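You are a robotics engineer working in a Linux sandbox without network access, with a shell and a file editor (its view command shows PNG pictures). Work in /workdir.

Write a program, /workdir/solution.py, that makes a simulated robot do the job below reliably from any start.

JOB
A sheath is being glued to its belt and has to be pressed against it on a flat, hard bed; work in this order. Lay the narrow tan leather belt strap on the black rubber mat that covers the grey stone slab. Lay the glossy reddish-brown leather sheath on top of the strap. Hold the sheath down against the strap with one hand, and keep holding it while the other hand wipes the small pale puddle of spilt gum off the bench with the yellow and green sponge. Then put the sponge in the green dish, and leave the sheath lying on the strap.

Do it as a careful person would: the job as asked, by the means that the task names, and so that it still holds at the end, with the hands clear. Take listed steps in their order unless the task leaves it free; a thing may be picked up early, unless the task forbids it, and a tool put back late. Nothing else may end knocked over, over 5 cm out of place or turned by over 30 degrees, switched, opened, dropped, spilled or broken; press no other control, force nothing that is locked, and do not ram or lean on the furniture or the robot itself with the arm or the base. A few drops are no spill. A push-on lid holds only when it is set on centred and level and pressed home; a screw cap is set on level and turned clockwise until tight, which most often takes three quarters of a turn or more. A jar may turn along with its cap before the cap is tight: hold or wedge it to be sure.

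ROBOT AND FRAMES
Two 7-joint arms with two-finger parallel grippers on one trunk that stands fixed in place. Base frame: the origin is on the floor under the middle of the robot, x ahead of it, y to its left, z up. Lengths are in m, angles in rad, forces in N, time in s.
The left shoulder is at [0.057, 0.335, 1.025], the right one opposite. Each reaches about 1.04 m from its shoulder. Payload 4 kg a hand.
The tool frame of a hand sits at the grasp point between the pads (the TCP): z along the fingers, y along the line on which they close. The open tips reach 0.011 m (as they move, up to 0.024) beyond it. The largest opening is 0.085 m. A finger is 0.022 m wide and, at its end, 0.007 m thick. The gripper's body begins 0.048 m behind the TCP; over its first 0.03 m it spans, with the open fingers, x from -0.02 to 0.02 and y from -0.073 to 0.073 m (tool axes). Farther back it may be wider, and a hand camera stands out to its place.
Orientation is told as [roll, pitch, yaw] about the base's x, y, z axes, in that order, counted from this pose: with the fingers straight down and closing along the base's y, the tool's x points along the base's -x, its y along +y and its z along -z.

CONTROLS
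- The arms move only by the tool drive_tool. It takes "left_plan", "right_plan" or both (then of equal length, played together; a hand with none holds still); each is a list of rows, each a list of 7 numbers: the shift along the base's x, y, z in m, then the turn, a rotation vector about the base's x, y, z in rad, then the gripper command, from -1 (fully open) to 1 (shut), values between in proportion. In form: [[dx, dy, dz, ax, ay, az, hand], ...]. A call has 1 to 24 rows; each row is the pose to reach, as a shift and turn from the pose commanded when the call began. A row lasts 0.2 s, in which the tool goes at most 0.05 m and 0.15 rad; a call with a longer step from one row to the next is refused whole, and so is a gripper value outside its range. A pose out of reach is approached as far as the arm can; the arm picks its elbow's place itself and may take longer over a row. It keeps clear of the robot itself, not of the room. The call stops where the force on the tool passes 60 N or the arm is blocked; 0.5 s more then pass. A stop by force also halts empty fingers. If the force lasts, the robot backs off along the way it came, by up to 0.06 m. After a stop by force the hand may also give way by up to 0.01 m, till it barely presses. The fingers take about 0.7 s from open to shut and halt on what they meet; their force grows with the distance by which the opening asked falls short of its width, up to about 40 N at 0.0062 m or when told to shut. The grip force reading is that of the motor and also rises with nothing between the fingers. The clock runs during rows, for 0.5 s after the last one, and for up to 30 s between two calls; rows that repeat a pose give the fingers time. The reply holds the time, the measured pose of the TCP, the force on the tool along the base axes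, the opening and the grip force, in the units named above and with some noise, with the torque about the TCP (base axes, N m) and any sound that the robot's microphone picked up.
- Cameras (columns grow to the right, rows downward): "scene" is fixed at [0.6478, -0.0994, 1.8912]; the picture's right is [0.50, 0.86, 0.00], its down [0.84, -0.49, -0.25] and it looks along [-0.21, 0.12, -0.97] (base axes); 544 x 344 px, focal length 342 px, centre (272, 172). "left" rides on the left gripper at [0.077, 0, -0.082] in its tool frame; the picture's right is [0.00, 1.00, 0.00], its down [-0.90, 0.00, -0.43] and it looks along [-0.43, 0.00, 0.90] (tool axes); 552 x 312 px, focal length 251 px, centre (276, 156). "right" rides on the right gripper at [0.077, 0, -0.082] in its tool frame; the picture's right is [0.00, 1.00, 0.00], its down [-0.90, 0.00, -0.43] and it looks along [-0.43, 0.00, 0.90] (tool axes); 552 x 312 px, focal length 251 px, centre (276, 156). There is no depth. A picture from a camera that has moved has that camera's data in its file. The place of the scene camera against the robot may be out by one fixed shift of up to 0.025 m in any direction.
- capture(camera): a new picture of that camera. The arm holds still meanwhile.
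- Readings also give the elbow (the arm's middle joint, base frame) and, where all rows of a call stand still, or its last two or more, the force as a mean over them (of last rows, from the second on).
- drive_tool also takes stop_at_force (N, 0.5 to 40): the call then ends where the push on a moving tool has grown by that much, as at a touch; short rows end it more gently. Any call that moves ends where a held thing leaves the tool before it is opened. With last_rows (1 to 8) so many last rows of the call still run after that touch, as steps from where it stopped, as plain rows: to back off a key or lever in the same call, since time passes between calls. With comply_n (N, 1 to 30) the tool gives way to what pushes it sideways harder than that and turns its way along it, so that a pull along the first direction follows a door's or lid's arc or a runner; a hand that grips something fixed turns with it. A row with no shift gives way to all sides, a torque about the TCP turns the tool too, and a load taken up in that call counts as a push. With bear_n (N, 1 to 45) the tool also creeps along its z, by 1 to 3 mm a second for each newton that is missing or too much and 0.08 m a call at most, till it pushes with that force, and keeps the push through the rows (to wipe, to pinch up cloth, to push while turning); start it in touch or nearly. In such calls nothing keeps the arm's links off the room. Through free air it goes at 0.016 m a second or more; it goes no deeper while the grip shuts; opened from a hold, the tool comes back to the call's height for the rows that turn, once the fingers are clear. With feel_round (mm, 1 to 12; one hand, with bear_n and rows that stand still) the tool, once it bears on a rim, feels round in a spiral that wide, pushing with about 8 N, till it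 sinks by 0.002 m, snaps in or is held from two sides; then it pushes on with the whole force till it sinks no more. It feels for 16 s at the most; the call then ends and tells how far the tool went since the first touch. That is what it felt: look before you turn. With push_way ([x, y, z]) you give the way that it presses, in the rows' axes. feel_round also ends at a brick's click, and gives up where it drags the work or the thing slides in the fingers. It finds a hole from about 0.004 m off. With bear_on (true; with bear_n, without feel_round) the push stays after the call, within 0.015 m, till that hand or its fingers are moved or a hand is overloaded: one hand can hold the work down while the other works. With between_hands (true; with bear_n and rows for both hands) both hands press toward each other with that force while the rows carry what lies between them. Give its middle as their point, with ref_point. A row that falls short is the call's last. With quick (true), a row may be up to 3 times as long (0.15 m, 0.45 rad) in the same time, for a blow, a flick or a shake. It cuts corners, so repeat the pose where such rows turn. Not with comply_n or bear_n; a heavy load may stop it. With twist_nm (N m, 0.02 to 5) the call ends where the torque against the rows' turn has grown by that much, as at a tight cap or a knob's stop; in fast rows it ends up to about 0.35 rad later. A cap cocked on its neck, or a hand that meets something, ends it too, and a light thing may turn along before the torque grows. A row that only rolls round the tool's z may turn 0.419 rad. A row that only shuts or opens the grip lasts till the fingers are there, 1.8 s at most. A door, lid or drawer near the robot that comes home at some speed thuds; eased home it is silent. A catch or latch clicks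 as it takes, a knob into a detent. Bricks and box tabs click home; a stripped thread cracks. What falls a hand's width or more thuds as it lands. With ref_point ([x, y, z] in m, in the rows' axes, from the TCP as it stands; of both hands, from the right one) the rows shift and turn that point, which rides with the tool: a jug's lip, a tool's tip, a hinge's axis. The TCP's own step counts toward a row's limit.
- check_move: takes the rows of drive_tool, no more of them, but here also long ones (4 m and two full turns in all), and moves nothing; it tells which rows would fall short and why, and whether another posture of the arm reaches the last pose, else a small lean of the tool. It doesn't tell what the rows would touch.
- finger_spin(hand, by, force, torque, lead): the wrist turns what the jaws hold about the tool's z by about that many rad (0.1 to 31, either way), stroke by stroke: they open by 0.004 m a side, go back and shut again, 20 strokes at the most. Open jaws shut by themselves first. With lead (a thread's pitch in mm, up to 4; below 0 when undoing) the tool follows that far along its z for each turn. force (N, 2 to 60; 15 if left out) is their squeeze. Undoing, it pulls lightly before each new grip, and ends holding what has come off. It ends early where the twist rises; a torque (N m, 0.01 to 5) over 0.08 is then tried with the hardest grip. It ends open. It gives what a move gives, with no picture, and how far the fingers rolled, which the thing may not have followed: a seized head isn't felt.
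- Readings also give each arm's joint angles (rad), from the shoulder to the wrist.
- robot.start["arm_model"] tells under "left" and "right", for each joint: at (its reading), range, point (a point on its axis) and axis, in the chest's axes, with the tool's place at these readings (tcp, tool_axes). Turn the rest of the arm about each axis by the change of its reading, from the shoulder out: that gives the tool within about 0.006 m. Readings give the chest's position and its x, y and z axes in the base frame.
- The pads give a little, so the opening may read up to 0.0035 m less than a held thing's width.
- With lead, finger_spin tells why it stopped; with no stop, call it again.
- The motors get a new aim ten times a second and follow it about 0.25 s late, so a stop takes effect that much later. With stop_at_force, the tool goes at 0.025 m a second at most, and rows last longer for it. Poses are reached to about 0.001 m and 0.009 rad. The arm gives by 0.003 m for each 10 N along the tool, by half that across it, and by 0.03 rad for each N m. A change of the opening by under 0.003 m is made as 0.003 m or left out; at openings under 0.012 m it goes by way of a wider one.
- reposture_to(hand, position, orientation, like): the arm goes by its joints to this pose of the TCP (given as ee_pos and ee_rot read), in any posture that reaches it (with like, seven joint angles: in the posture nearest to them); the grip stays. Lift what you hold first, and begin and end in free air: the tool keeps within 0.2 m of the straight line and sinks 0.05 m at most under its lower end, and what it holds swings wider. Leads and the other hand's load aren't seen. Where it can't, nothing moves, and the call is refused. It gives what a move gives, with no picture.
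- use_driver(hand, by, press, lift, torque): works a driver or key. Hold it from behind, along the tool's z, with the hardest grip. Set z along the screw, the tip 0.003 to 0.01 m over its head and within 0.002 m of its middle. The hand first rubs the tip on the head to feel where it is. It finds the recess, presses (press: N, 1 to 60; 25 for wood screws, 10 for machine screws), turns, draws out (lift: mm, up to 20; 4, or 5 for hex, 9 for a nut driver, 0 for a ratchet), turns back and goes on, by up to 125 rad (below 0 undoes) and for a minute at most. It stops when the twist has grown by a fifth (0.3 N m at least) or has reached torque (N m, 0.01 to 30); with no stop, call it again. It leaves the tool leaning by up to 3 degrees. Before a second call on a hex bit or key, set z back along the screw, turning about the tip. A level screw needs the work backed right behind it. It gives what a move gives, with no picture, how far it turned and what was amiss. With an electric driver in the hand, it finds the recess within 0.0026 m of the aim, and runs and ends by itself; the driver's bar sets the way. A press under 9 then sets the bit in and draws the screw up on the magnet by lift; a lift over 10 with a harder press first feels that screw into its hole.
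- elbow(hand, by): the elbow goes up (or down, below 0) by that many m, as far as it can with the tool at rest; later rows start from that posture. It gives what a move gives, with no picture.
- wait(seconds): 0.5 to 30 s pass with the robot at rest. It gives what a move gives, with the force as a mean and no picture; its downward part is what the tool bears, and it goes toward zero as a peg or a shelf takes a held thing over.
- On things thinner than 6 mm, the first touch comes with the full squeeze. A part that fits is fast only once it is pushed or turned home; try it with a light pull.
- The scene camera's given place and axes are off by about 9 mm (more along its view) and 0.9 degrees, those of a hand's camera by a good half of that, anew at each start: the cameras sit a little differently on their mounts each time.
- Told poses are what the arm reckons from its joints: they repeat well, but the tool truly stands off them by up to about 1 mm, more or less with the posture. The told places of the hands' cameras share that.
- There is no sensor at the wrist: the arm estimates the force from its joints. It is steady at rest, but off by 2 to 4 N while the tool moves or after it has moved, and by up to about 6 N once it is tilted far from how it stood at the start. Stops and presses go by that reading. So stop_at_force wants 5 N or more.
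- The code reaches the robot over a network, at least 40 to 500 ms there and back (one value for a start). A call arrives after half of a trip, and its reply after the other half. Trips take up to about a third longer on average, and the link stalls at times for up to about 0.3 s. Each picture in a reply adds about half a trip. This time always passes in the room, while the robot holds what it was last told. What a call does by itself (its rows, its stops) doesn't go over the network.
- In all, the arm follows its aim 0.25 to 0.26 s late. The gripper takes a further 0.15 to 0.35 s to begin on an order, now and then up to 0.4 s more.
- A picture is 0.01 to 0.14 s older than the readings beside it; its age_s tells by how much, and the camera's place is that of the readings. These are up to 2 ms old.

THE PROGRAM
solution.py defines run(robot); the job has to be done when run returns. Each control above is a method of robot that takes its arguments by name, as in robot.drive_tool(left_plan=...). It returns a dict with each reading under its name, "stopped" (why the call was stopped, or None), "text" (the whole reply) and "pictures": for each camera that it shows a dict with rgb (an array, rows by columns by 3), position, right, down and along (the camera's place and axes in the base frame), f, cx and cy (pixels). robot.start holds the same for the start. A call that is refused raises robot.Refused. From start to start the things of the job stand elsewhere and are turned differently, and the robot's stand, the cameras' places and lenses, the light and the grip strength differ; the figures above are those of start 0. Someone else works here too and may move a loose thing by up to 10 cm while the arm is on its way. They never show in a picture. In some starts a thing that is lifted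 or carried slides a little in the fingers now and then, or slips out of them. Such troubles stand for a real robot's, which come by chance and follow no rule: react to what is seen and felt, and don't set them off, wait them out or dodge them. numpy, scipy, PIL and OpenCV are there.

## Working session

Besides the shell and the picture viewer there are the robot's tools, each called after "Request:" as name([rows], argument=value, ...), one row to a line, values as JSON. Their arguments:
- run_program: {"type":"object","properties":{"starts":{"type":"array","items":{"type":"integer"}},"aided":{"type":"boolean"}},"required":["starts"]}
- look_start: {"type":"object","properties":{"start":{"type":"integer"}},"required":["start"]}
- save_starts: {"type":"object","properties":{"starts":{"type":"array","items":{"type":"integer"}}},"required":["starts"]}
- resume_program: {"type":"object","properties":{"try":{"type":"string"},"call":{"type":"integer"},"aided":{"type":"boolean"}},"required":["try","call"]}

Start 0 reads:
time_s: 0.0
left_ee_pos: [0.407, 0.2132, 1.1352]
left_ee_rot: [-0.001, -0.002, -0.002]
left_contact_force: [0.0, 0.0, 0.0]
left_ft_torque: [0.0, 0.0, 0.0]
left_finger_gap: 0.0851
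left_grasp_force: 0.0
left_joint angles: [-0.525, 0.267, -1.124, 1.417, 0.239, 1.604, 2.567]
left_elbow: [0.147, 0.3911, 1.4321]
right_ee_pos: [0.3684, -0.0776, 1.1325]
right_ee_rot: [-0.002, 0.0, -0.002]
right_contact_force: [0.0, 0.0, 0.0]
right_ft_torque: [0.0, 0.0, 0.0]
right_finger_gap: 0.0851
right_grasp_force: 0.1
right_joint angles: [0.679, 0.202, -0.007, 1.353, 0.002, 1.588, 2.456]
right_elbow: [0.1291, -0.281, 1.4371]
chest position: [-0.0001, 0.0, 1.0249]
chest axes: [[1.0, -0.0004, 0.0], [0.0004, 1.0, 0.0], [0.0, 0.0, 1.0]]
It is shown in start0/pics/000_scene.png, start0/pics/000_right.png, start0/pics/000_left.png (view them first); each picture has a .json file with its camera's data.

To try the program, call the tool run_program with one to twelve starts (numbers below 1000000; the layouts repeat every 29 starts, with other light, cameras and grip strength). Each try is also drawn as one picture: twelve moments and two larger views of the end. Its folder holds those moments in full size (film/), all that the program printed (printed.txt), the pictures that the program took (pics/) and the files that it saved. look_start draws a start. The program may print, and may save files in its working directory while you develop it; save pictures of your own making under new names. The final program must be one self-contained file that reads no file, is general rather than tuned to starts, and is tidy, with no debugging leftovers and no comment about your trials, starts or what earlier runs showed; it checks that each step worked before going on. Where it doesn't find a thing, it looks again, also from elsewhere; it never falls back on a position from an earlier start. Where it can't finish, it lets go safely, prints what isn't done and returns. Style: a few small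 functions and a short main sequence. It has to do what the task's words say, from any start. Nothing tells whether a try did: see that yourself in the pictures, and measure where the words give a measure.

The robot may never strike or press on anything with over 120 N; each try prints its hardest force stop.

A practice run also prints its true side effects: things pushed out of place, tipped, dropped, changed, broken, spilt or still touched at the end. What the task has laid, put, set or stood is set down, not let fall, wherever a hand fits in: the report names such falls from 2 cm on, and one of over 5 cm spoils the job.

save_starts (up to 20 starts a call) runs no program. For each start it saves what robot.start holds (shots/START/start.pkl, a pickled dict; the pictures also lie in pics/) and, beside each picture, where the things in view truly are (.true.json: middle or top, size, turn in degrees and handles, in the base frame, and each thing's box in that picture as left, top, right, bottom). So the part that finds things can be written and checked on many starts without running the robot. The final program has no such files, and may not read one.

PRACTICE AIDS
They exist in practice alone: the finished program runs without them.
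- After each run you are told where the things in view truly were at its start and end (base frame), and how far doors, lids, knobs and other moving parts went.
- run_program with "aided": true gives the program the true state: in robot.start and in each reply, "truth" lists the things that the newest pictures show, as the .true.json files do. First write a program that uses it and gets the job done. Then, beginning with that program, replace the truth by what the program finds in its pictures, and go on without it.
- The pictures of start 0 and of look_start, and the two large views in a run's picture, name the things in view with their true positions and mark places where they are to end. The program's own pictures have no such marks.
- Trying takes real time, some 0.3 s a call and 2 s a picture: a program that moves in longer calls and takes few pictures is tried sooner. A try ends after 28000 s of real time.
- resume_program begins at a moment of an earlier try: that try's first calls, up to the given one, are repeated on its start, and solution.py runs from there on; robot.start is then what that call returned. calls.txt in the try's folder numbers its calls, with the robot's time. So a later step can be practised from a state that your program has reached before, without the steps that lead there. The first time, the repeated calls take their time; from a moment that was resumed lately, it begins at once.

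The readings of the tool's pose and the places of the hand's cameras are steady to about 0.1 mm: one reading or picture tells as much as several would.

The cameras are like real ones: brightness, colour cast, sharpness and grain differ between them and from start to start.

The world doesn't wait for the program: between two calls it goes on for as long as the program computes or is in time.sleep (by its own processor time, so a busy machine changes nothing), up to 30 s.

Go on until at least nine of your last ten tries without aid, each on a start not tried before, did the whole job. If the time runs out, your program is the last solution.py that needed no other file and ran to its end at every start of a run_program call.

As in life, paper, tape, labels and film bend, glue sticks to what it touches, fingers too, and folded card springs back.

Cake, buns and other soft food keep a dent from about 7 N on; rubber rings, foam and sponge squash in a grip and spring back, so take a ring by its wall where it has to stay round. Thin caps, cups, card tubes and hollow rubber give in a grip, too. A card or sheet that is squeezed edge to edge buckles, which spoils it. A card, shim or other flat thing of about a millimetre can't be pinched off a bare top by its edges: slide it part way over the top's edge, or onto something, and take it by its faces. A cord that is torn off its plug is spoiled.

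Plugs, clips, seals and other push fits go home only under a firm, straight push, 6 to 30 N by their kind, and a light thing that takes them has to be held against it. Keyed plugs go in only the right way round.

```bash
cd /workdir; ls -laR . | head -50; cat start0/pics/*.json; nproc; python3 -c "import sys,numpy,scipy,cv2;print(sys.version,numpy.__version__,scipy.__version__,cv2.__version__)"
```

```text
.:
total 16
drwxr-xr-x  4 agent agent 4096 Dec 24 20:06 .
drwxr-xr-x 22 root  root  4096 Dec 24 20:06 ..
drwxr-xr-x  2 agent agent 4096 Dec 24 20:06 pics
drwxr-xr-x  3 agent agent 4096 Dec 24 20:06 start0

./pics:
total 8
drwxr-xr-x 2 agent agent 4096 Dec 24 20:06 .
drwxr-xr-x 4 agent agent 4096 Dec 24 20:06 ..

./start0:
total 12
drwxr-xr-x 3 agent agent 4096 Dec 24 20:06 .
drwxr-xr-x 4 agent agent 4096 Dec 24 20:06 ..
drwxr-xr-x 2 agent agent 4096 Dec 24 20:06 pics

./start0/pics:
total 812
drwxr-xr-x 2 agent agent   4096 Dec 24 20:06 .
drwxr-xr-x 3 agent agent   4096 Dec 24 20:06 ..
-rw-r--r-- 1 agent agent    196 Jan  1  1970 000_left.json
-rw-r--r-- 1 agent agent 234944 Jan  1  1970 000_left.png
-rw-r--r-- 1 agent agent    197 Jan  1  1970 000_right.json
-rw-r--r-- 1 agent agent 215213 Jan  1  1970 000_right.png
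-rw-r--r-- 1 agent agent    197 Jan  1  1970 000_scene.json
-rw-r--r-- 1 agent agent 352929 Jan  1  1970 000_scene.png
{"position": [0.3307, 0.2139, 1.2178], "right": [0.0006, 1.0, -0.0018], "down": [0.9022, 0.0003, 0.4315], "along": [0.4315, -0.0018, -0.9022], "f": 250.6, "cx": 276.0, "cy": 156.0, "age_s": 0.092}{"position": [0.2919, -0.0775, 1.214], "right": [0.0006, 1.0, -0.0005], "down": [0.9028, -0.0003, 0.4301], "along": [0.4301, -0.0008, -0.9028], "f": 250.6, "cx": 276.0, "cy": 156.0, "age_s": 0.072}{"position": [0.6478, -0.0994, 1.8912], "right": [0.5037, 0.8639, 0.0], "down": [0.8369, -0.4879, -0.2482], "along": [-0.2144, 0.125, -0.9687], "f": 342.4, "cx": 272.0, "cy": 172.0, "age_s": 0.075}2
3.13.15 (main, Aug  5 2026, 12:25:43) [GCC 15.3.0] 2.3.5 1.16.1 4.12.0
```

View /workdir/start0/pics/000_scene.png

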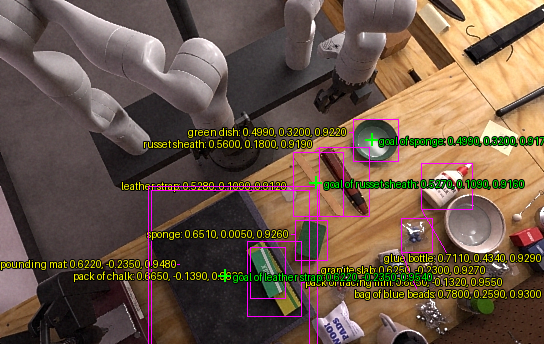

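View /workdir/start0/pics/000_right.png

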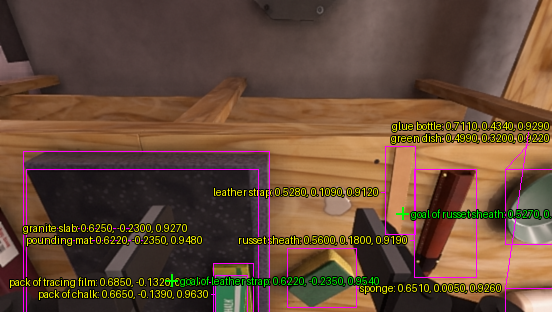

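View /workdir/start0/pics/000_left.png

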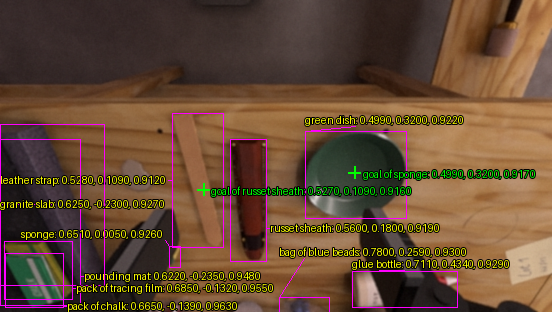

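Request:
save_starts(starts=[0,1,2,3,4,5,6,7,8,9,10,11,12,13,14,15,16,17,18,19])

```text
shots/0: start.pkl, pics/000_scene.true.json, pics/000_right.true.json, pics/000_left.true.json
shots/1: start.pkl, pics/000_scene.true.json, pics/000_right.true.json, pics/000_left.true.json
shots/2: start.pkl, pics/000_scene.true.json, pics/000_right.true.json, pics/000_left.true.json
shots/3: start.pkl, pics/000_scene.true.json, pics/000_right.true.json, pics/000_left.true.json
shots/4: start.pkl, pics/000_scene.true.json, pics/000_right.true.json, pics/000_left.true.json
shots/5: start.pkl, pics/000_scene.true.json, pics/000_right.true.json, pics/000_left.true.json
shots/6: start.pkl, pics/000_scene.true.json, pics/000_right.true.json, pics/000_left.true.json
shots/7: start.pkl, pics/000_scene.true.json, pics/000_right.true.json, pics/000_left.true.json
shots/8: start.pkl, pics/000_scene.true.json, pics/000_right.true.json, pics/000_left.true.json
shots/9: start.pkl, pics/000_scene.true.json, pics/000_right.true.json, pics/000_left.true.json
shots/10: start.pkl, pics/000_scene.true.json, pics/000_right.true.json, pics/000_left.true.json
shots/11: start.pkl, pics/000_scene.true.json, pics/000_right.true.json, pics/000_left.true.json
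shots/12: start.pkl, pics/000_scene.true.json, pics/000_right.true.json, pics/000_left.true.json
shots/13: start.pkl, pics/000_scene.true.json, pics/000_right.true.json, pics/000_left.true.json
shots/14: start.pkl, pics/000_scene.true.json, pics/000_right.true.json, pics/000_left.true.json
shots/15: start.pkl, pics/000_scene.true.json, pics/000_right.true.json, pics/000_left.true.json
shots/16: start.pkl, pics/000_scene.true.json, pics/000_right.true.json, pics/000_left.true.json
shots/17: start.pkl, pics/000_scene.true.json, pics/000_right.true.json, pics/000_left.true.json
shots/18: start.pkl, pics/000_scene.true.json, pics/000_right.true.json, pics/000_left.true.json
shots/19: start.pkl, pics/000_scene.true.json, pics/000_right.true.json, pics/000_left.true.json
```

Request:
save_starts(starts=[20,21,22,23,24,25,26,27,28])

```text
shots/20: start.pkl, pics/000_scene.true.json, pics/000_right.true.json, pics/000_left.true.json
shots/21: start.pkl, pics/000_scene.true.json, pics/000_right.true.json, pics/000_left.true.json
shots/22: start.pkl, pics/000_scene.true.json, pics/000_right.true.json, pics/000_left.true.json
shots/23: start.pkl, pics/000_scene.true.json, pics/000_right.true.json, pics/000_left.true.json
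shots/24: start.pkl, pics/000_scene.true.json, pics/000_right.true.json, pics/000_left.true.json
shots/25: start.pkl, pics/000_scene.true.json, pics/000_right.true.json, pics/000_left.true.json
shots/26: start.pkl, pics/000_scene.true.json, pics/000_right.true.json, pics/000_left.true.json
shots/27: start.pkl, pics/000_scene.true.json, pics/000_right.true.json, pics/000_left.true.json
shots/28: start.pkl, pics/000_scene.true.json, pics/000_right.true.json, pics/000_left.true.json
```

```bash
cd /workdir; ls shots/0/pics; cat shots/0/pics/000_scene.true.json; echo; python3 -c "
import pickle
d=pickle.load(open('shots/0/start.pkl','rb'))
for k,v in d.items():
    if k=='pictures':
        for c,p in v.items(): print(c,{a:(b.shape if a=='rgb' else b) for a,b in p.items()})
    else: print(k,repr(v))
"
```

```text
000_left.json
000_left.png
000_left.true.json
000_right.json
000_right.png
000_right.true.json
000_scene.json
000_scene.png
000_scene.true.json
{"time_s": 0.0, "things": [{"name": "leather strap", "centre": [0.528, 0.109, 0.912], "size": [0.223, 0.025, 0.004], "yaw": 5.0, "tilt": 0, "foot_top_z": [0.91, 0.913], "box": [293, 152, 343, 216]}, {"name": "pounding mat", "centre": [0.622, -0.235, 0.948], "size": [0.37, 0.27, 0.006], "yaw": -179.0, "tilt": 0, "foot_top_z": [0.945, 0.951], "box": [151, 190, 309, 344]}, {"name": "russet sheath", "centre": [0.56, 0.18, 0.919], "size": [0.217, 0.046, 0.019], "yaw": 180.0, "tilt": 0, "foot_top_z": [0.91, 0.929], "box": [319, 147, 369, 216]}, {"name": "sponge", "centre": [0.651, 0.005, 0.926], "corners": [[0.659, -0.049, 0.913], [0.703, -0.008, 0.913], [0.643, 0.058, 0.927], [0.599, 0.018, 0.913]], "top_z": 0.942, "box": [295, 220, 327, 260]}, {"name": "green dish", "centre": [0.499, 0.32, 0.922], "size": [0.132, 0.129, 0.024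], "yaw": 81.0, "tilt": 0, "foot_top_z": [0.91, 0.934], "box": [353, 119, 398, 161]}, {"name": "pack of chalk", "centre": [0.665, -0.139, 0.963], "size": [0.12, 0.045, 0.009], "yaw": 175.0, "tilt": 0, "foot_top_z": [0.959, 0.968], "box": [250, 247, 285, 298]}, {"name": "granite slab", "centre": [0.625, -0.23, 0.927], "size": [0.39, 0.3, 0.035], "yaw": 180.0, "tilt": 0, "foot_top_z": [0.91, 0.945], "box": [148, 186, 317, 344]}, {"name": "pack of tracing film", "centre": [0.685, -0.132, 0.955], "size": [0.19, 0.05, 0.008], "yaw": -178.0, "tilt": 0, "foot_top_z": [0.951, 0.959], "box": [247, 241, 301, 316]}, {"name": "glue bottle", "centre": [0.711, 0.434, 0.929], "size": [0.068, 0.168, 0.038], "yaw": -171.0, "tilt": 2, "foot_top_z": [0.908, 0.949], "box": [421, 163, 472, 209]}, {"name": "bag of blue beads", "centre": [0.78, 0.259, 0.93], "corners": [[0.805, 0.207, 0.927], [0.833, 0.281, 0.926], [0.756, 0.309, 0.945], [0.729, 0.235, 0.945]], "top_z": 0.949, "box": [401, 218, 432, 252]}]}
stopped None
text 'time_s: 0.0\nleft_ee_pos: [0.407, 0.2132, 1.1352]\nleft_ee_rot: [-0.001, -0.002, -0.002]\nleft_contact_force: [0.0, 0.0, 0.0]\nleft_ft_torque: [0.0, 0.0, 0.0]\nleft_finger_gap: 0.0851\nleft_grasp_force: 0.0\nleft_joint angles: [-0.525, 0.267, -1.124, 1.417, 0.239, 1.604, 2.567]\nleft_elbow: [0.147, 0.3911, 1.4321]\nright_ee_pos: [0.3684, -0.0776, 1.1325]\nright_ee_rot: [-0.002, 0.0, -0.002]\nright_contact_force: [0.0, 0.0, 0.0]\nright_ft_torque: [0.0, 0.0, 0.0]\nright_finger_gap: 0.0851\nright_grasp_force: 0.1\nright_joint angles: [0.679, 0.202, -0.007, 1.353, 0.002, 1.588, 2.456]\nright_elbow: [0.1291, -0.281, 1.4371]\nchest position: [-0.0001, 0.0, 1.0249]\nchest axes: [[1.0, -0.0004, 0.0], [0.0004, 1.0, 0.0], [0.0, 0.0, 1.0]]'
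time_s 0.0
left_ee_pos [0.407, 0.2132, 1.1352]
left_ee_rot [-0.001, -0.002, -0.002]
left_contact_force [0.0, 0.0, 0.0]
left_ft_torque [0.0, 0.0, 0.0]
left_finger_gap 0.0851
left_grasp_force 0.0
left_joint angles [-0.525, 0.267, -1.124, 1.417, 0.239, 1.604, 2.567]
left_elbow [0.147, 0.3911, 1.4321]
right_ee_pos [0.3684, -0.0776, 1.1325]
right_ee_rot [-0.002, 0.0, -0.002]
right_contact_force [0.0, 0.0, 0.0]
right_ft_torque [0.0, 0.0, 0.0]
right_finger_gap 0.0851
right_grasp_force 0.1
right_joint angles [0.679, 0.202, -0.007, 1.353, 0.002, 1.588, 2.456]
right_elbow [0.1291, -0.281, 1.4371]
chest position [-0.0001, 0.0, 1.0249]
chest axes [[1.0, -0.0004, 0.0], [0.0004, 1.0, 0.0], [0.0, 0.0, 1.0]]
scene {'position': array([ 0.6478, -0.0994,  1.8912]), 'right': array([0.5037, 0.8639, 0.    ]), 'down': array([ 0.8369, -0.4879, -0.2482]), 'along': array([-0.2144,  0.125 , -0.9687]), 'f': 342.4, 'cx': 272.0, 'cy': 172.0, 'age_s': 0.075, 'rgb': (344, 544, 3)}
right {'position': array([ 0.2919, -0.0775,  1.214 ]), 'right': array([ 6.e-04,  1.e+00, -5.e-04]), 'down': array([ 9.028e-01, -3.000e-04,  4.301e-01]), 'along': array([ 4.301e-01, -8.000e-04, -9.028e-01]), 'f': 250.6, 'cx': 276.0, 'cy': 156.0, 'age_s': 0.072, 'rgb': (312, 552, 3)}
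left {'position': array([0.3307, 0.2139, 1.2178]), 'right': array([ 6.0e-04,  1.0e+00, -1.8e-03]), 'down': array([9.022e-01, 3.000e-04, 4.315e-01]), 'along': array([ 0.4315, -0.0018, -0.9022]), 'f': 250.6, 'cx': 276.0, 'cy': 156.0, 'age_s': 0.092, 'rgb': (312, 552, 3)}
arm_model {'left': {'at': [-0.525, 0.26704, -1.12364, 1.41703, 0.23876, 1.60361, 2.56755], 'range': [[-3.05433, 3.05433], [-2.19911, 2.19911], [-3.05433, 3.05433], [0.03491, 2.53073], [-3.05433, 3.05433], [-2.04204, 2.04204], [-3.05433, 3.05433]], 'point': [[0.06, 0.33, -0.1284], [0.0573, 0.3347, 0.0], [0.1021, 0.368, 0.2029], [0.1467, 0.3906, 0.4074], [0.318, 0.272, 0.4162], [0.4067, 0.2142, 0.4199], [0.4068, 0.2137, 0.2524]], 'axis': [[0.0, 0.0, -1.0], [-0.5012, 0.8653, 0.0], [0.2283, 0.1322, 0.9646], [0.5359, 0.8101, -0.2378], [0.8382, -0.5442, 0.035], [0.5446, 0.8387, -0.0015], [0.001, -0.0024, -1.0]], 'slides': [False, False, False, False, False, False, False], 'tcp': [0.4069, 0.2134, 0.1104], 'tool_axes': [[-1.0, 0.0019, -0.001], [0.0019, 1.0, -0.0024], [0.001, -0.0024, -1.0]]}, 'right': {'at': [0.67823, 0.20228, -0.00628, 1.35263, 0.00157, 1.58773, 2.45533], 'range': [[-3.05433, 3.05433], [-2.19911, 2.19911], [-3.05433, 3.05433], [0.03491, 2.53073], [-3.05433, 3.05433], [-2.04204, 2.04204], [-3.05433, 3.05433]], 'point': [[0.06, -0.33, -0.1284], [0.0634, -0.3342, 0.0], [0.1003, -0.3126, 0.2061], [0.1292, -0.2812, 0.4122], [0.2866, -0.1445, 0.4155], [0.3685, -0.0774, 0.4172], [0.3684, -0.0774, 0.2497]], 'axis': [[0.0, 0.0, 1.0], [-0.6275, 0.7786, 0.0], [-0.1564, -0.1261, -0.9796], [-0.6323, 0.7748, 0.0013], [-0.7747, -0.6322, -0.0159], [-0.6322, 0.7748, -0.0004], [0.0005, 0.0009, 1.0]], 'slides': [False, False, False, False, False, False, False], 'tcp': [0.3683, -0.0775, 0.1077], 'tool_axes': [[-1.0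, 0.0018, 0.0005], [0.0018, 1.0, -0.0009], [-0.0005, -0.0009, -1.0]]}}
```

```bash
cd /workdir; mkdir -p tools view; cat > tools/sheet.py <<'E'
import sys,cv2,numpy as np
def sheet(files,out,cols=3,scale=1.0,labels=None):
    ims=[]
    for i,f in enumerate(files):
        im=cv2.imread(f) if isinstance(f,str) else f.copy()
        if scale!=1: im=cv2.resize(im,None,fx=scale,fy=scale,interpolation=cv2.INTER_CUBIC)
        cv2.putText(im,str(labels[i] if labels else (f[-28:] if isinstance(f,str) else i)),(4,14),cv2.FONT_HERSHEY_SIMPLEX,0.5,(0,255,255),1)
        ims.append(im)
    h=max(i.shape[0] for i in ims);w=max(i.shape[1] for i in ims)
    rows=(len(ims)+cols-1)//cols
    S=np.zeros((rows*h,cols*w,3),np.uint8)
    for k,i in enumerate(ims):
        S[(k//cols)*h:(k//cols)*h+i.shape[0],(k%cols)*w:(k%cols)*w+i.shape[1]]=i
    cv2.imwrite(out,S)
if __name__=='__main__':
    sheet(sys.argv[4:],sys.argv[1],int(sys.argv[2]),float(sys.argv[3]))
E
python3 tools/sheet.py view/a.png 3 1 $(for i in 0 1 2 3 4 5 6 7 8 9 10 11; do echo shots/$i/pics/000_scene.png; done)
python3 tools/sheet.py view/b.png 3 1 $(for i in 12 13 14 15 16 17 18 19 20 21 22 23; do echo shots/$i/pics/000_scene.png; done)
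```

```text
(no output)
```

View /workdir/view/a.png

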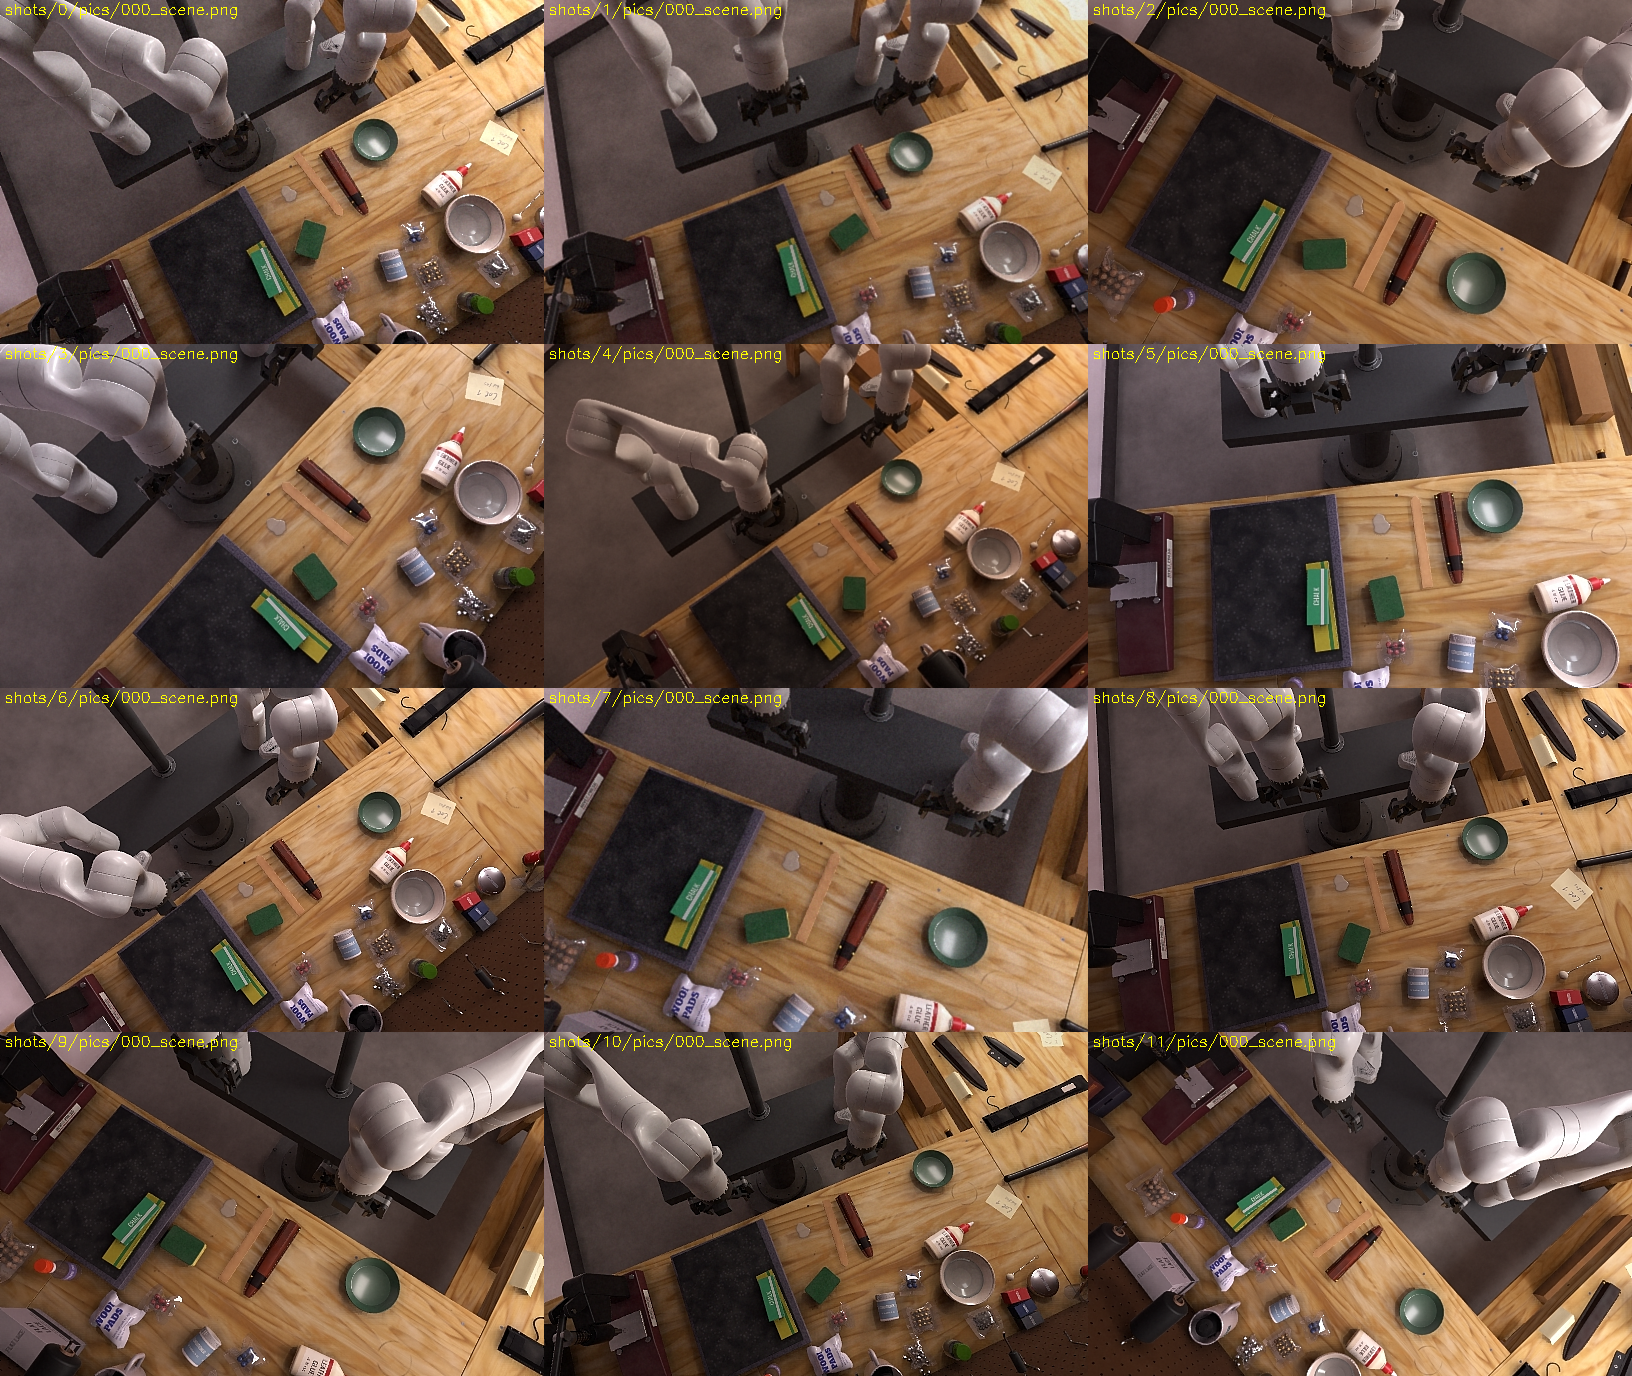

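View /workdir/view/b.png

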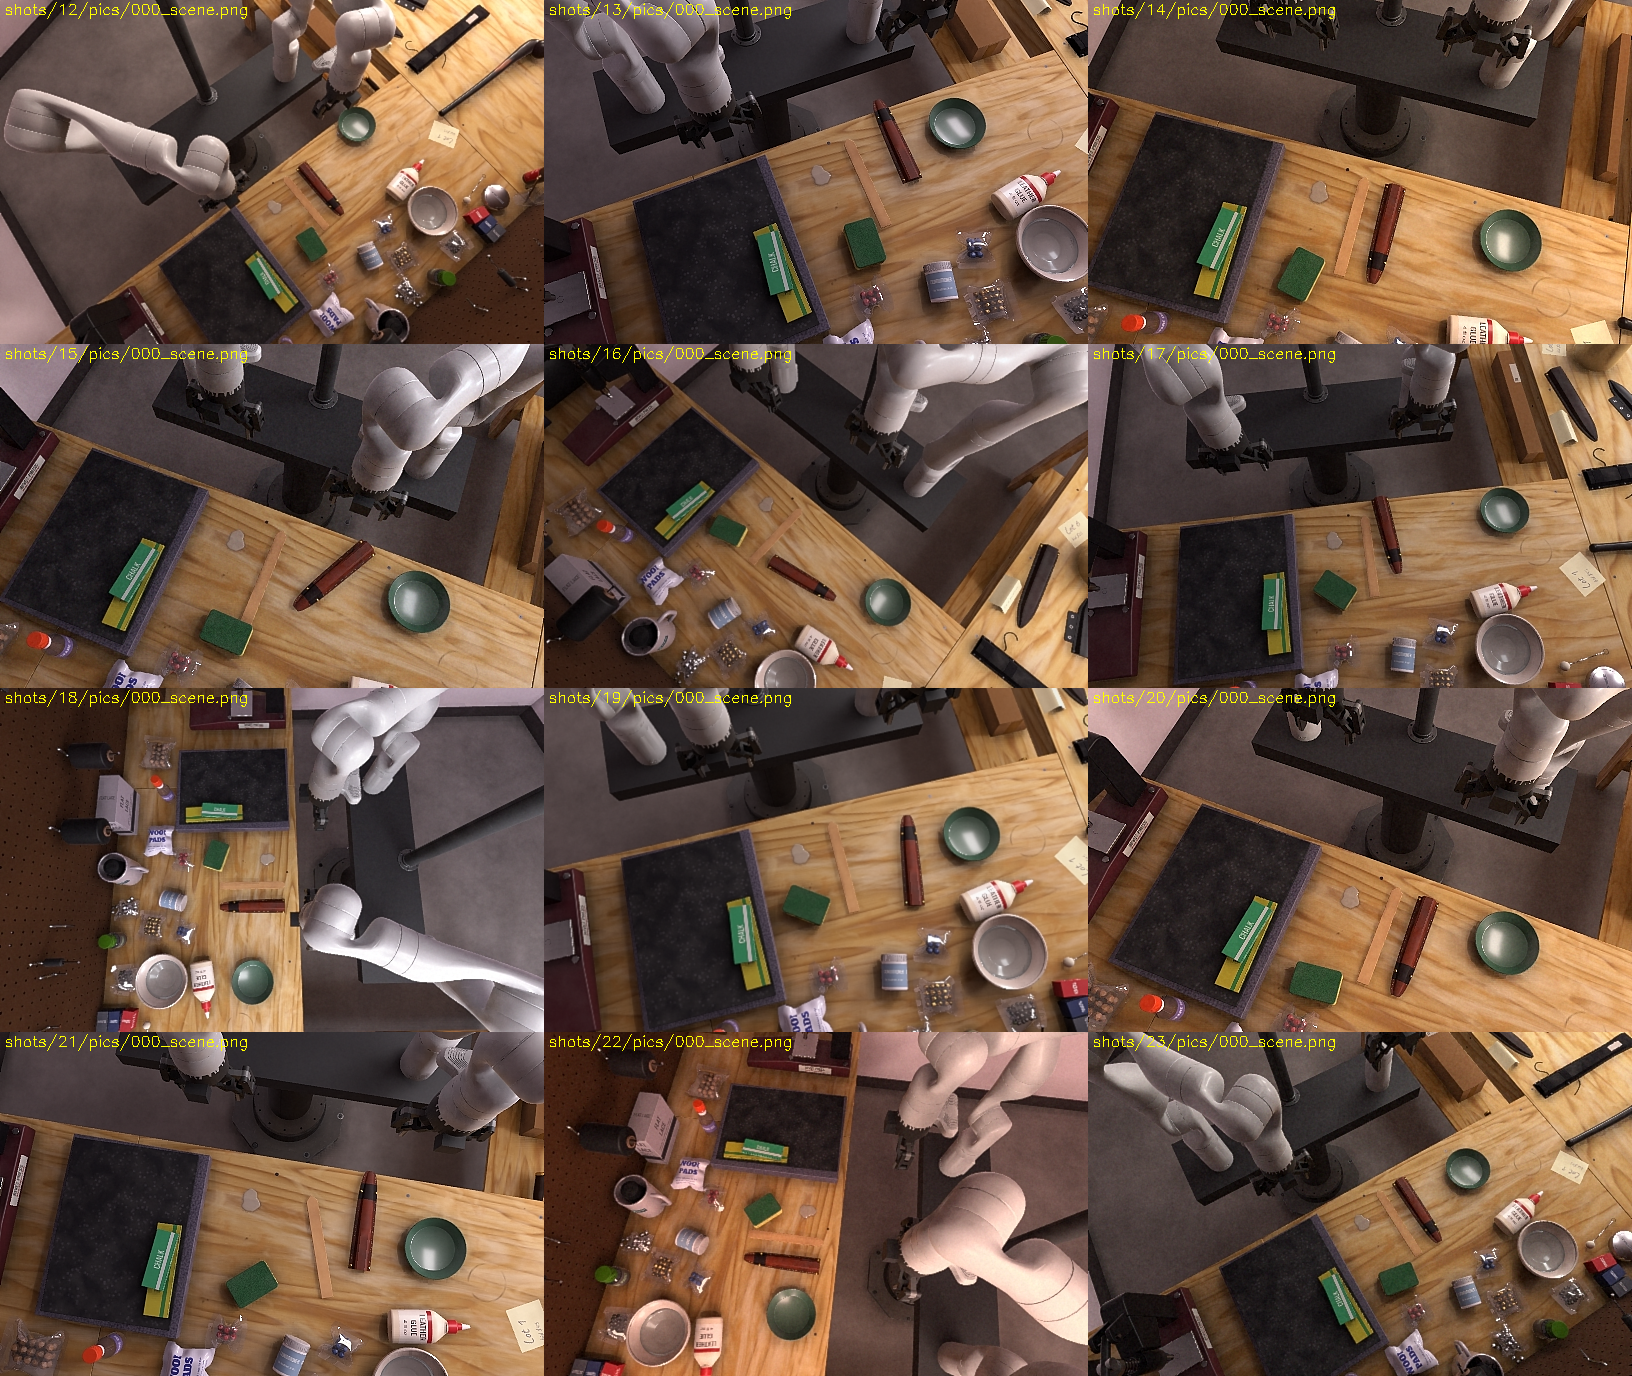

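```bash
cd /workdir; cat > tools/tab.py <<'E'
import json,pickle,numpy as np
names=set()
for s in range(29):
    T={}
    for c in ('scene','left','right'):
        for t in json.load(open(f'shots/{s}/pics/000_{c}.true.json'))['things']: T[t['name']]=t
    names|=set(T)
    d=pickle.load(open(f'shots/{s}/start.pkl','rb'))
    def f(n):
        t=T.get(n)
        if not t: return '-'
        if 'yaw' in t: return '%.3f %.3f %.3f y%4d'%(*t['centre'],t['yaw'])
        c=np.array(t['corners']);e=c[1]-c[0];e2=c[2]-c[1]
        return '%.3f %.3f %.3f e%.3f,%.3f a%d'%(*t['centre'],np.hypot(*e[:2]),np.hypot(*e2[:2]),np.degrees(np.arctan2(e2[1],e2[0])))
    print(s,'|',' | '.join(f(n) for n in ('leather strap','russet sheath','sponge','green dish','pounding mat')),'|',d['chest position'][2])
print(names)
for s in range(29):
    d=pickle.load(open(f'shots/{s}/start.pkl','rb'))
    T={}
    for c in ('scene','left','right'):
        for t in json.load(open(f'shots/{s}/pics/000_{c}.true.json'))['things']: T[t['name']]=t
    print(s,d['left_ee_pos'],d['right_ee_pos'],d['pictures']['scene']['position'],d['pictures']['scene']['f'],d['pictures']['left']['f'],d['pictures']['left']['rgb'].shape,T['leather strap']['size'],T['russet sheath']['size'],T['green dish']['size'],T['pack of chalk']['centre'])
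E
python3 tools/tab.py
```

```text
0 | 0.528 0.109 0.912 y   5 | 0.560 0.180 0.919 y 180 | 0.651 0.005 0.926 e0.060,0.089 a132 | 0.499 0.320 0.922 y  81 | 0.622 -0.235 0.948 y-179 | 1.0249
1 | 0.559 0.060 0.912 y 180 | 0.499 0.118 0.919 y-177 | 0.626 -0.013 0.926 e0.060,0.090 a104 | 0.473 0.259 0.922 y 123 | 0.622 -0.285 0.948 y-179 | 1.0248
2 | 0.609 0.110 0.912 y 180 | 0.610 0.180 0.919 y 180 | 0.684 0.010 0.926 e0.060,0.090 a119 | 0.587 0.332 0.922 y -17 | 0.672 -0.235 0.948 y-179 | 1.0246
3 | 0.559 0.010 0.912 y 180 | 0.560 0.080 0.919 y 180 | 0.656 -0.113 0.926 e0.060,0.090 a168 | 0.544 0.266 0.922 y-125 | 0.622 -0.335 0.948 y-179 | 1.0247
4 | 0.559 0.010 0.912 y 180 | 0.560 0.080 0.919 y 180 | 0.677 -0.087 0.926 e0.060,0.090 a140 | 0.477 0.266 0.922 y-143 | 0.622 -0.335 0.948 y-179 | 1.0248
5 | 0.559 0.060 0.912 y 180 | 0.560 0.130 0.919 y 180 | 0.685 -0.039 0.926 e0.090,0.059 a96 | 0.499 0.242 0.922 y -94 | 0.622 -0.285 0.948 y-179 | 1.0247
6 | 0.559 0.060 0.912 y 180 | 0.560 0.130 0.919 y 180 | 0.615 -0.037 0.926 e0.090,0.059 a167 | 0.573 0.439 0.922 y -89 | 0.622 -0.285 0.948 y-179 | 1.0248
7 | 0.559 0.060 0.912 y 180 | 0.588 0.168 0.919 y 174 | 0.668 -0.019 0.926 e0.059,0.090 a122 | 0.530 0.376 0.922 y  24 | 0.622 -0.285 0.948 y-179 | 1.0248
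8 | 0.559 0.010 0.912 y 180 | 0.560 0.080 0.919 y 180 | 0.681 -0.079 0.926 e0.060,0.089 a147 | 0.480 0.353 0.922 y -23 | 0.622 -0.335 0.948 y-179 | 1.0248
9 | 0.559 0.060 0.912 y 180 | 0.560 0.130 0.919 y 180 | 0.651 -0.067 0.926 e0.060,0.089 a91 | 0.482 0.371 0.922 y -59 | 0.622 -0.285 0.948 y-179 | 1.025
10 | 0.555 0.063 0.912 y  -7 | 0.560 0.130 0.919 y 180 | 0.689 -0.040 0.926 e0.060,0.089 a115 | 0.490 0.437 0.922 y 157 | 0.622 -0.285 0.948 y-179 | 1.0248
11 | 0.549 0.104 0.912 y  -4 | 0.552 0.172 0.919 y   3 | 0.654 -0.025 0.926 e0.059,0.090 a172 | 0.521 0.430 0.922 y 153 | 0.622 -0.235 0.948 y-179 | 1.025
12 | 0.559 0.010 0.912 y-180 | 0.560 0.080 0.919 y 180 | 0.677 -0.063 0.926 e0.060,0.090 a173 | 0.459 0.326 0.922 y  86 | 0.622 -0.335 0.948 y-179 | 1.0246
13 | 0.559 0.110 0.912 y-180 | 0.487 0.212 0.919 y  -2 | 0.689 0.048 0.926 e0.060,0.089 a175 | 0.509 0.359 0.922 y   8 | 0.622 -0.235 0.948 y-179 | 1.0247
14 | 0.609 0.060 0.912 y 180 | 0.610 0.130 0.919 y 180 | 0.739 -0.014 0.926 e0.060,0.090 a168 | 0.558 0.392 0.922 y  82 | 0.672 -0.285 0.948 y-179 | 1.0247
15 | 0.559 0.060 0.912 y 180 | 0.507 0.199 0.919 y 151 | 0.704 0.033 0.926 e0.060,0.090 a88 | 0.495 0.384 0.922 y  47 | 0.622 -0.285 0.948 y-179 | 1.025
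16 | 0.559 0.110 0.912 y 180 | 0.606 0.257 0.919 y -79 | 0.646 -0.002 0.926 e0.061,0.089 a107 | 0.495 0.481 0.922 y  33 | 0.622 -0.235 0.948 y-179 | 1.0248
17 | 0.609 0.110 0.912 y 180 | 0.560 0.168 0.919 y-175 | 0.694 0.013 0.926 e0.089,0.060 a141 | 0.534 0.487 0.922 y 141 | 0.672 -0.235 0.948 y-179 | 1.025
18 | 0.559 0.110 0.912 y 180 | 0.560 0.180 0.919 y 180 | 0.680 0.008 0.926 e0.090,0.060 a161 | 0.559 0.415 0.922 y  97 | 0.622 -0.235 0.948 y-179 | 1.0249
19 | 0.559 0.110 0.912 y 180 | 0.582 0.268 0.919 y -11 | 0.632 0.008 0.926 e0.090,0.060 a145 | 0.559 0.418 0.922 y 108 | 0.622 -0.235 0.948 y-179 | 1.0249
20 | 0.609 0.110 0.912 y 180 | 0.610 0.180 0.919 y 180 | 0.755 0.025 0.926 e0.060,0.090 a97 | 0.537 0.358 0.922 y 135 | 0.672 -0.235 0.948 y-179 | 1.0246
21 | 0.582 0.132 0.912 y-162 | 0.510 0.222 0.919 y   1 | 0.685 0.004 0.926 e0.060,0.089 a130 | 0.547 0.375 0.922 y -29 | 0.622 -0.285 0.948 y-179 | 1.0249
22 | 0.609 0.060 0.912 y 180 | 0.610 0.130 0.919 y 180 | 0.687 -0.010 0.926 e0.089,0.060 a130 | 0.561 0.266 0.922 y 111 | 0.672 -0.285 0.948 y-179 | 1.0248
23 | 0.609 0.060 0.912 y 180 | 0.610 0.130 0.919 y 180 | 0.748 -0.027 0.926 e0.090,0.060 a169 | 0.578 0.323 0.922 y -25 | 0.672 -0.285 0.948 y-179 | 1.025
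24 | 0.609 0.110 0.912 y 180 | 0.632 0.181 0.919 y 179 | 0.744 0.052 0.926 e0.060,0.089 a175 | 0.552 0.460 0.922 y  66 | 0.672 -0.235 0.948 y-179 | 1.0247
25 | 0.609 0.060 0.912 y 180 | 0.610 0.130 0.919 y 180 | 0.735 -0.016 0.926 e0.089,0.060 a162 | 0.529 0.429 0.922 y  15 | 0.672 -0.285 0.948 y-179 | 1.0248
26 | 0.559 0.060 0.912 y 180 | 0.560 0.130 0.919 y 180 | 0.694 -0.025 0.926 e0.090,0.059 a96 | 0.536 0.325 0.922 y 157 | 0.622 -0.285 0.948 y-179 | 1.0248
27 | 0.559 0.010 0.912 y-180 | 0.506 0.158 0.919 y  35 | 0.669 -0.057 0.926 e0.060,0.090 a91 | 0.513 0.376 0.922 y -69 | 0.622 -0.335 0.948 y-179 | 1.0248
28 | 0.609 0.060 0.912 y 180 | 0.610 0.130 0.919 y 180 | 0.742 -0.019 0.926 e0.060,0.089 a135 | 0.585 0.337 0.922 y  92 | 0.672 -0.285 0.948 y-179 | 1.0249
{'pack of tracing film', 'leather strap', 'sponge', 'russet sheath', 'pounding mat', 'granite slab', 'press ram', 'bag of red beads', 'pack of chalk', 'conditioner jar', 'glue bottle', 'green dish', 'bag of blue beads'}
0 [0.407, 0.2132, 1.1352] [0.3684, -0.0776, 1.1325] [ 0.6478 -0.0994  1.8912] 342.4 250.6 (312, 552, 3) [0.223, 0.025, 0.004] [0.217, 0.046, 0.019] [0.132, 0.129, 0.024] [0.665, -0.139, 0.963]
1 [0.4186, 0.1909, 1.1483] [0.3631, -0.0999, 1.2013] [ 0.7479 -0.1537  1.8704] 337.6 250.6 (312, 552, 3) [0.223, 0.025, 0.004] [0.217, 0.046, 0.019] [0.132, 0.129, 0.024] [0.665, -0.189, 0.963]
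2 [0.4169, 0.1929, 1.155] [0.3681, -0.0774, 1.1399] [0.6552 0.0626 1.9138] 438.2 250.6 (312, 552, 3) [0.223, 0.025, 0.004] [0.217, 0.046, 0.019] [0.132, 0.129, 0.024] [0.715, -0.139, 0.963]
3 [0.3514, 0.1366, 1.1867] [0.3422, -0.1565, 1.1838] [ 0.6212 -0.2074  1.9245] 411.5 250.6 (312, 552, 3) [0.223, 0.025, 0.004] [0.217, 0.046, 0.019] [0.132, 0.129, 0.024] [0.665, -0.239, 0.963]
4 [0.4159, 0.1969, 1.1618] [0.413, -0.2025, 1.1266] [ 0.8484 -0.3457  2.2121] 454.8 250.6 (312, 552, 3) [0.223, 0.025, 0.004] [0.217, 0.046, 0.019] [0.132, 0.129, 0.024] [0.665, -0.239, 0.963]
5 [0.3305, 0.18, 1.2043] [0.3469, -0.145, 1.2066] [ 0.7214 -0.064   1.8833] 410.9 250.6 (312, 552, 3) [0.223, 0.025, 0.004] [0.217, 0.046, 0.019] [0.132, 0.129, 0.024] [0.665, -0.189, 0.963]
6 [0.4071, 0.2141, 1.1475] [0.4222, -0.1828, 1.1057] [ 0.6088 -0.0194  1.9839] 350.9 250.6 (312, 552, 3) [0.223, 0.025, 0.004] [0.217, 0.046, 0.019] [0.132, 0.129, 0.024] [0.665, -0.189, 0.963]
7 [0.3955, 0.2348, 1.1833] [0.3567, -0.1192, 1.1575] [0.714  0.1316 1.9411] 449.5 250.6 (312, 552, 3) [0.223, 0.025, 0.004] [0.217, 0.046, 0.019] [0.132, 0.129, 0.024] [0.665, -0.189, 0.963]
8 [0.4392, 0.1356, 1.1372] [0.3538, -0.1282, 1.1757] [ 0.7211 -0.071   1.948 ] 359.5 250.6 (312, 552, 3) [0.223, 0.025, 0.004] [0.217, 0.046, 0.019] [0.132, 0.129, 0.024] [0.665, -0.239, 0.963]
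9 [0.4095, 0.209, 1.1609] [0.3437, -0.1528, 1.1893] [0.6749 0.1945 1.9277] 403.5 250.6 (312, 552, 3) [0.223, 0.025, 0.004] [0.217, 0.046, 0.019] [0.132, 0.129, 0.024] [0.665, -0.189, 0.963]
10 [0.4242, 0.1754, 1.106] [0.4215, -0.1838, 1.1553] [ 0.7208 -0.0654  1.9604] 340.8 250.6 (312, 552, 3) [0.223, 0.025, 0.004] [0.217, 0.046, 0.019] [0.132, 0.129, 0.024] [0.665, -0.189, 0.963]
11 [0.3322, 0.1766, 1.225] [0.3629, -0.0995, 1.1802] [0.5512 0.1738 1.9593] 332.1 250.6 (312, 552, 3) [0.223, 0.025, 0.004] [0.217, 0.046, 0.019] [0.132, 0.129, 0.024] [0.665, -0.139, 0.963]
12 [0.4153, 0.1971, 1.1641] [0.4239, -0.1789, 1.1064] [ 0.6206 -0.1755  1.9576] 318.9 250.6 (312, 552, 3) [0.223, 0.025, 0.004] [0.217, 0.046, 0.019] [0.132, 0.129, 0.024] [0.665, -0.239, 0.963]
13 [0.3846, 0.2519, 1.1364] [0.4374, -0.1425, 1.106] [ 0.8303 -0.1247  1.8575] 435.0 250.6 (312, 552, 3) [0.223, 0.025, 0.004] [0.217, 0.046, 0.019] [0.132, 0.129, 0.024] [0.665, -0.139, 0.963]
14 [0.3186, 0.2011, 1.1981] [0.3602, -0.1089, 1.1894] [0.8135 0.1052 1.9302] 472.6 250.6 (312, 552, 3) [0.223, 0.025, 0.004] [0.217, 0.046, 0.019] [0.132, 0.129, 0.024] [0.715, -0.189, 0.963]
15 [0.4178, 0.1914, 1.106] [0.3638, -0.0961, 1.1372] [0.7994 0.164  1.9142] 463.8 250.6 (312, 552, 3) [0.223, 0.025, 0.004] [0.217, 0.046, 0.019] [0.132, 0.129, 0.024] [0.665, -0.189, 0.963]
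16 [0.3158, 0.2052, 1.2283] [0.3599, -0.1062, 1.1778] [0.6712 0.3165 1.9514] 344.2 250.6 (312, 552, 3) [0.223, 0.025, 0.004] [0.217, 0.046, 0.019] [0.132, 0.129, 0.024] [0.665, -0.139, 0.963]
17 [0.3844, 0.2525, 1.132] [0.4332, -0.1538, 1.1367] [0.8852 0.0624 1.936 ] 393.8 250.6 (312, 552, 3) [0.223, 0.025, 0.004] [0.217, 0.046, 0.019] [0.132, 0.129, 0.024] [0.715, -0.139, 0.963]
18 [0.4009, 0.2258, 1.1395] [0.3709, -0.0636, 1.1603] [0.4925 0.2361 1.9354] 298.3 250.6 (312, 552, 3) [0.223, 0.025, 0.004] [0.217, 0.046, 0.019] [0.132, 0.129, 0.024] [0.665, -0.139, 0.963]
19 [0.3655, 0.2793, 1.1876] [0.3676, -0.0822, 1.1471] [ 0.7772 -0.0024  1.9344] 451.7 250.6 (312, 552, 3) [0.223, 0.025, 0.004] [0.217, 0.046, 0.019] [0.132, 0.129, 0.024] [0.665, -0.139, 0.963]
20 [0.3994, 0.227, 1.1724] [0.3625, -0.1016, 1.1903] [0.8485 0.1669 1.8758] 464.7 250.6 (312, 552, 3) [0.223, 0.025, 0.004] [0.217, 0.046, 0.019] [0.132, 0.129, 0.024] [0.715, -0.139, 0.963]
21 [0.3781, 0.2615, 1.172] [0.3598, -0.1098, 1.1663] [0.6257 0.0475 1.9644] 472.6 250.6 (312, 552, 3) [0.223, 0.025, 0.004] [0.217, 0.046, 0.019] [0.132, 0.129, 0.024] [0.665, -0.189, 0.963]
22 [0.3469, 0.1453, 1.207] [0.3509, -0.1354, 1.1601] [0.5017 0.2534 1.8543] 327.6 250.6 (312, 552, 3) [0.223, 0.025, 0.004] [0.217, 0.046, 0.019] [0.132, 0.129, 0.024] [0.715, -0.189, 0.963]
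23 [0.3223, 0.1945, 1.2135] [0.4312, -0.1603, 1.1056] [ 0.7906 -0.1543  1.9009] 349.5 250.6 (312, 552, 3) [0.223, 0.025, 0.004] [0.217, 0.046, 0.019] [0.132, 0.129, 0.024] [0.715, -0.189, 0.963]
24 [0.4011, 0.2247, 1.168] [0.3679, -0.0802, 1.1566] [0.5121 0.2395 1.9624] 294.0 250.6 (312, 552, 3) [0.223, 0.025, 0.004] [0.217, 0.046, 0.019] [0.132, 0.129, 0.024] [0.715, -0.139, 0.963]
25 [0.3237, 0.1917, 1.2256] [0.3549, -0.1241, 1.2013] [0.863  0.0257 1.9323] 391.7 250.6 (312, 552, 3) [0.223, 0.025, 0.004] [0.217, 0.046, 0.019] [0.132, 0.129, 0.024] [0.715, -0.189, 0.963]
26 [0.348, 0.1445, 1.2034] [0.3645, -0.0926, 1.1947] [0.4872 0.0347 1.9381] 329.5 250.6 (312, 552, 3) [0.223, 0.025, 0.004] [0.217, 0.046, 0.019] [0.132, 0.129, 0.024] [0.665, -0.189, 0.963]
27 [0.4201, 0.1884, 1.1061] [0.4226, -0.1808, 1.1061] [0.7036 0.0178 1.97  ] 468.5 250.6 (312, 552, 3) [0.223, 0.025, 0.004] [0.217, 0.046, 0.019] [0.132, 0.129, 0.024] [0.665, -0.239, 0.963]
28 [0.3413, 0.1581, 1.2054] [0.3567, -0.1192, 1.2023] [0.6556 0.0515 1.9311] 465.2 250.6 (312, 552, 3) [0.223, 0.025, 0.004] [0.217, 0.046, 0.019] [0.132, 0.129, 0.024] [0.715, -0.189, 0.963]
```

```bash
cd /workdir; python3 tools/sheet.py view/a.png 2 1.6 shots/0/pics/000_left.png shots/0/pics/000_right.png shots/2/pics/000_left.png shots/2/pics/000_right.png shots/21/pics/000_left.png shots/22/pics/000_right.png
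```

```text
(no output)
```

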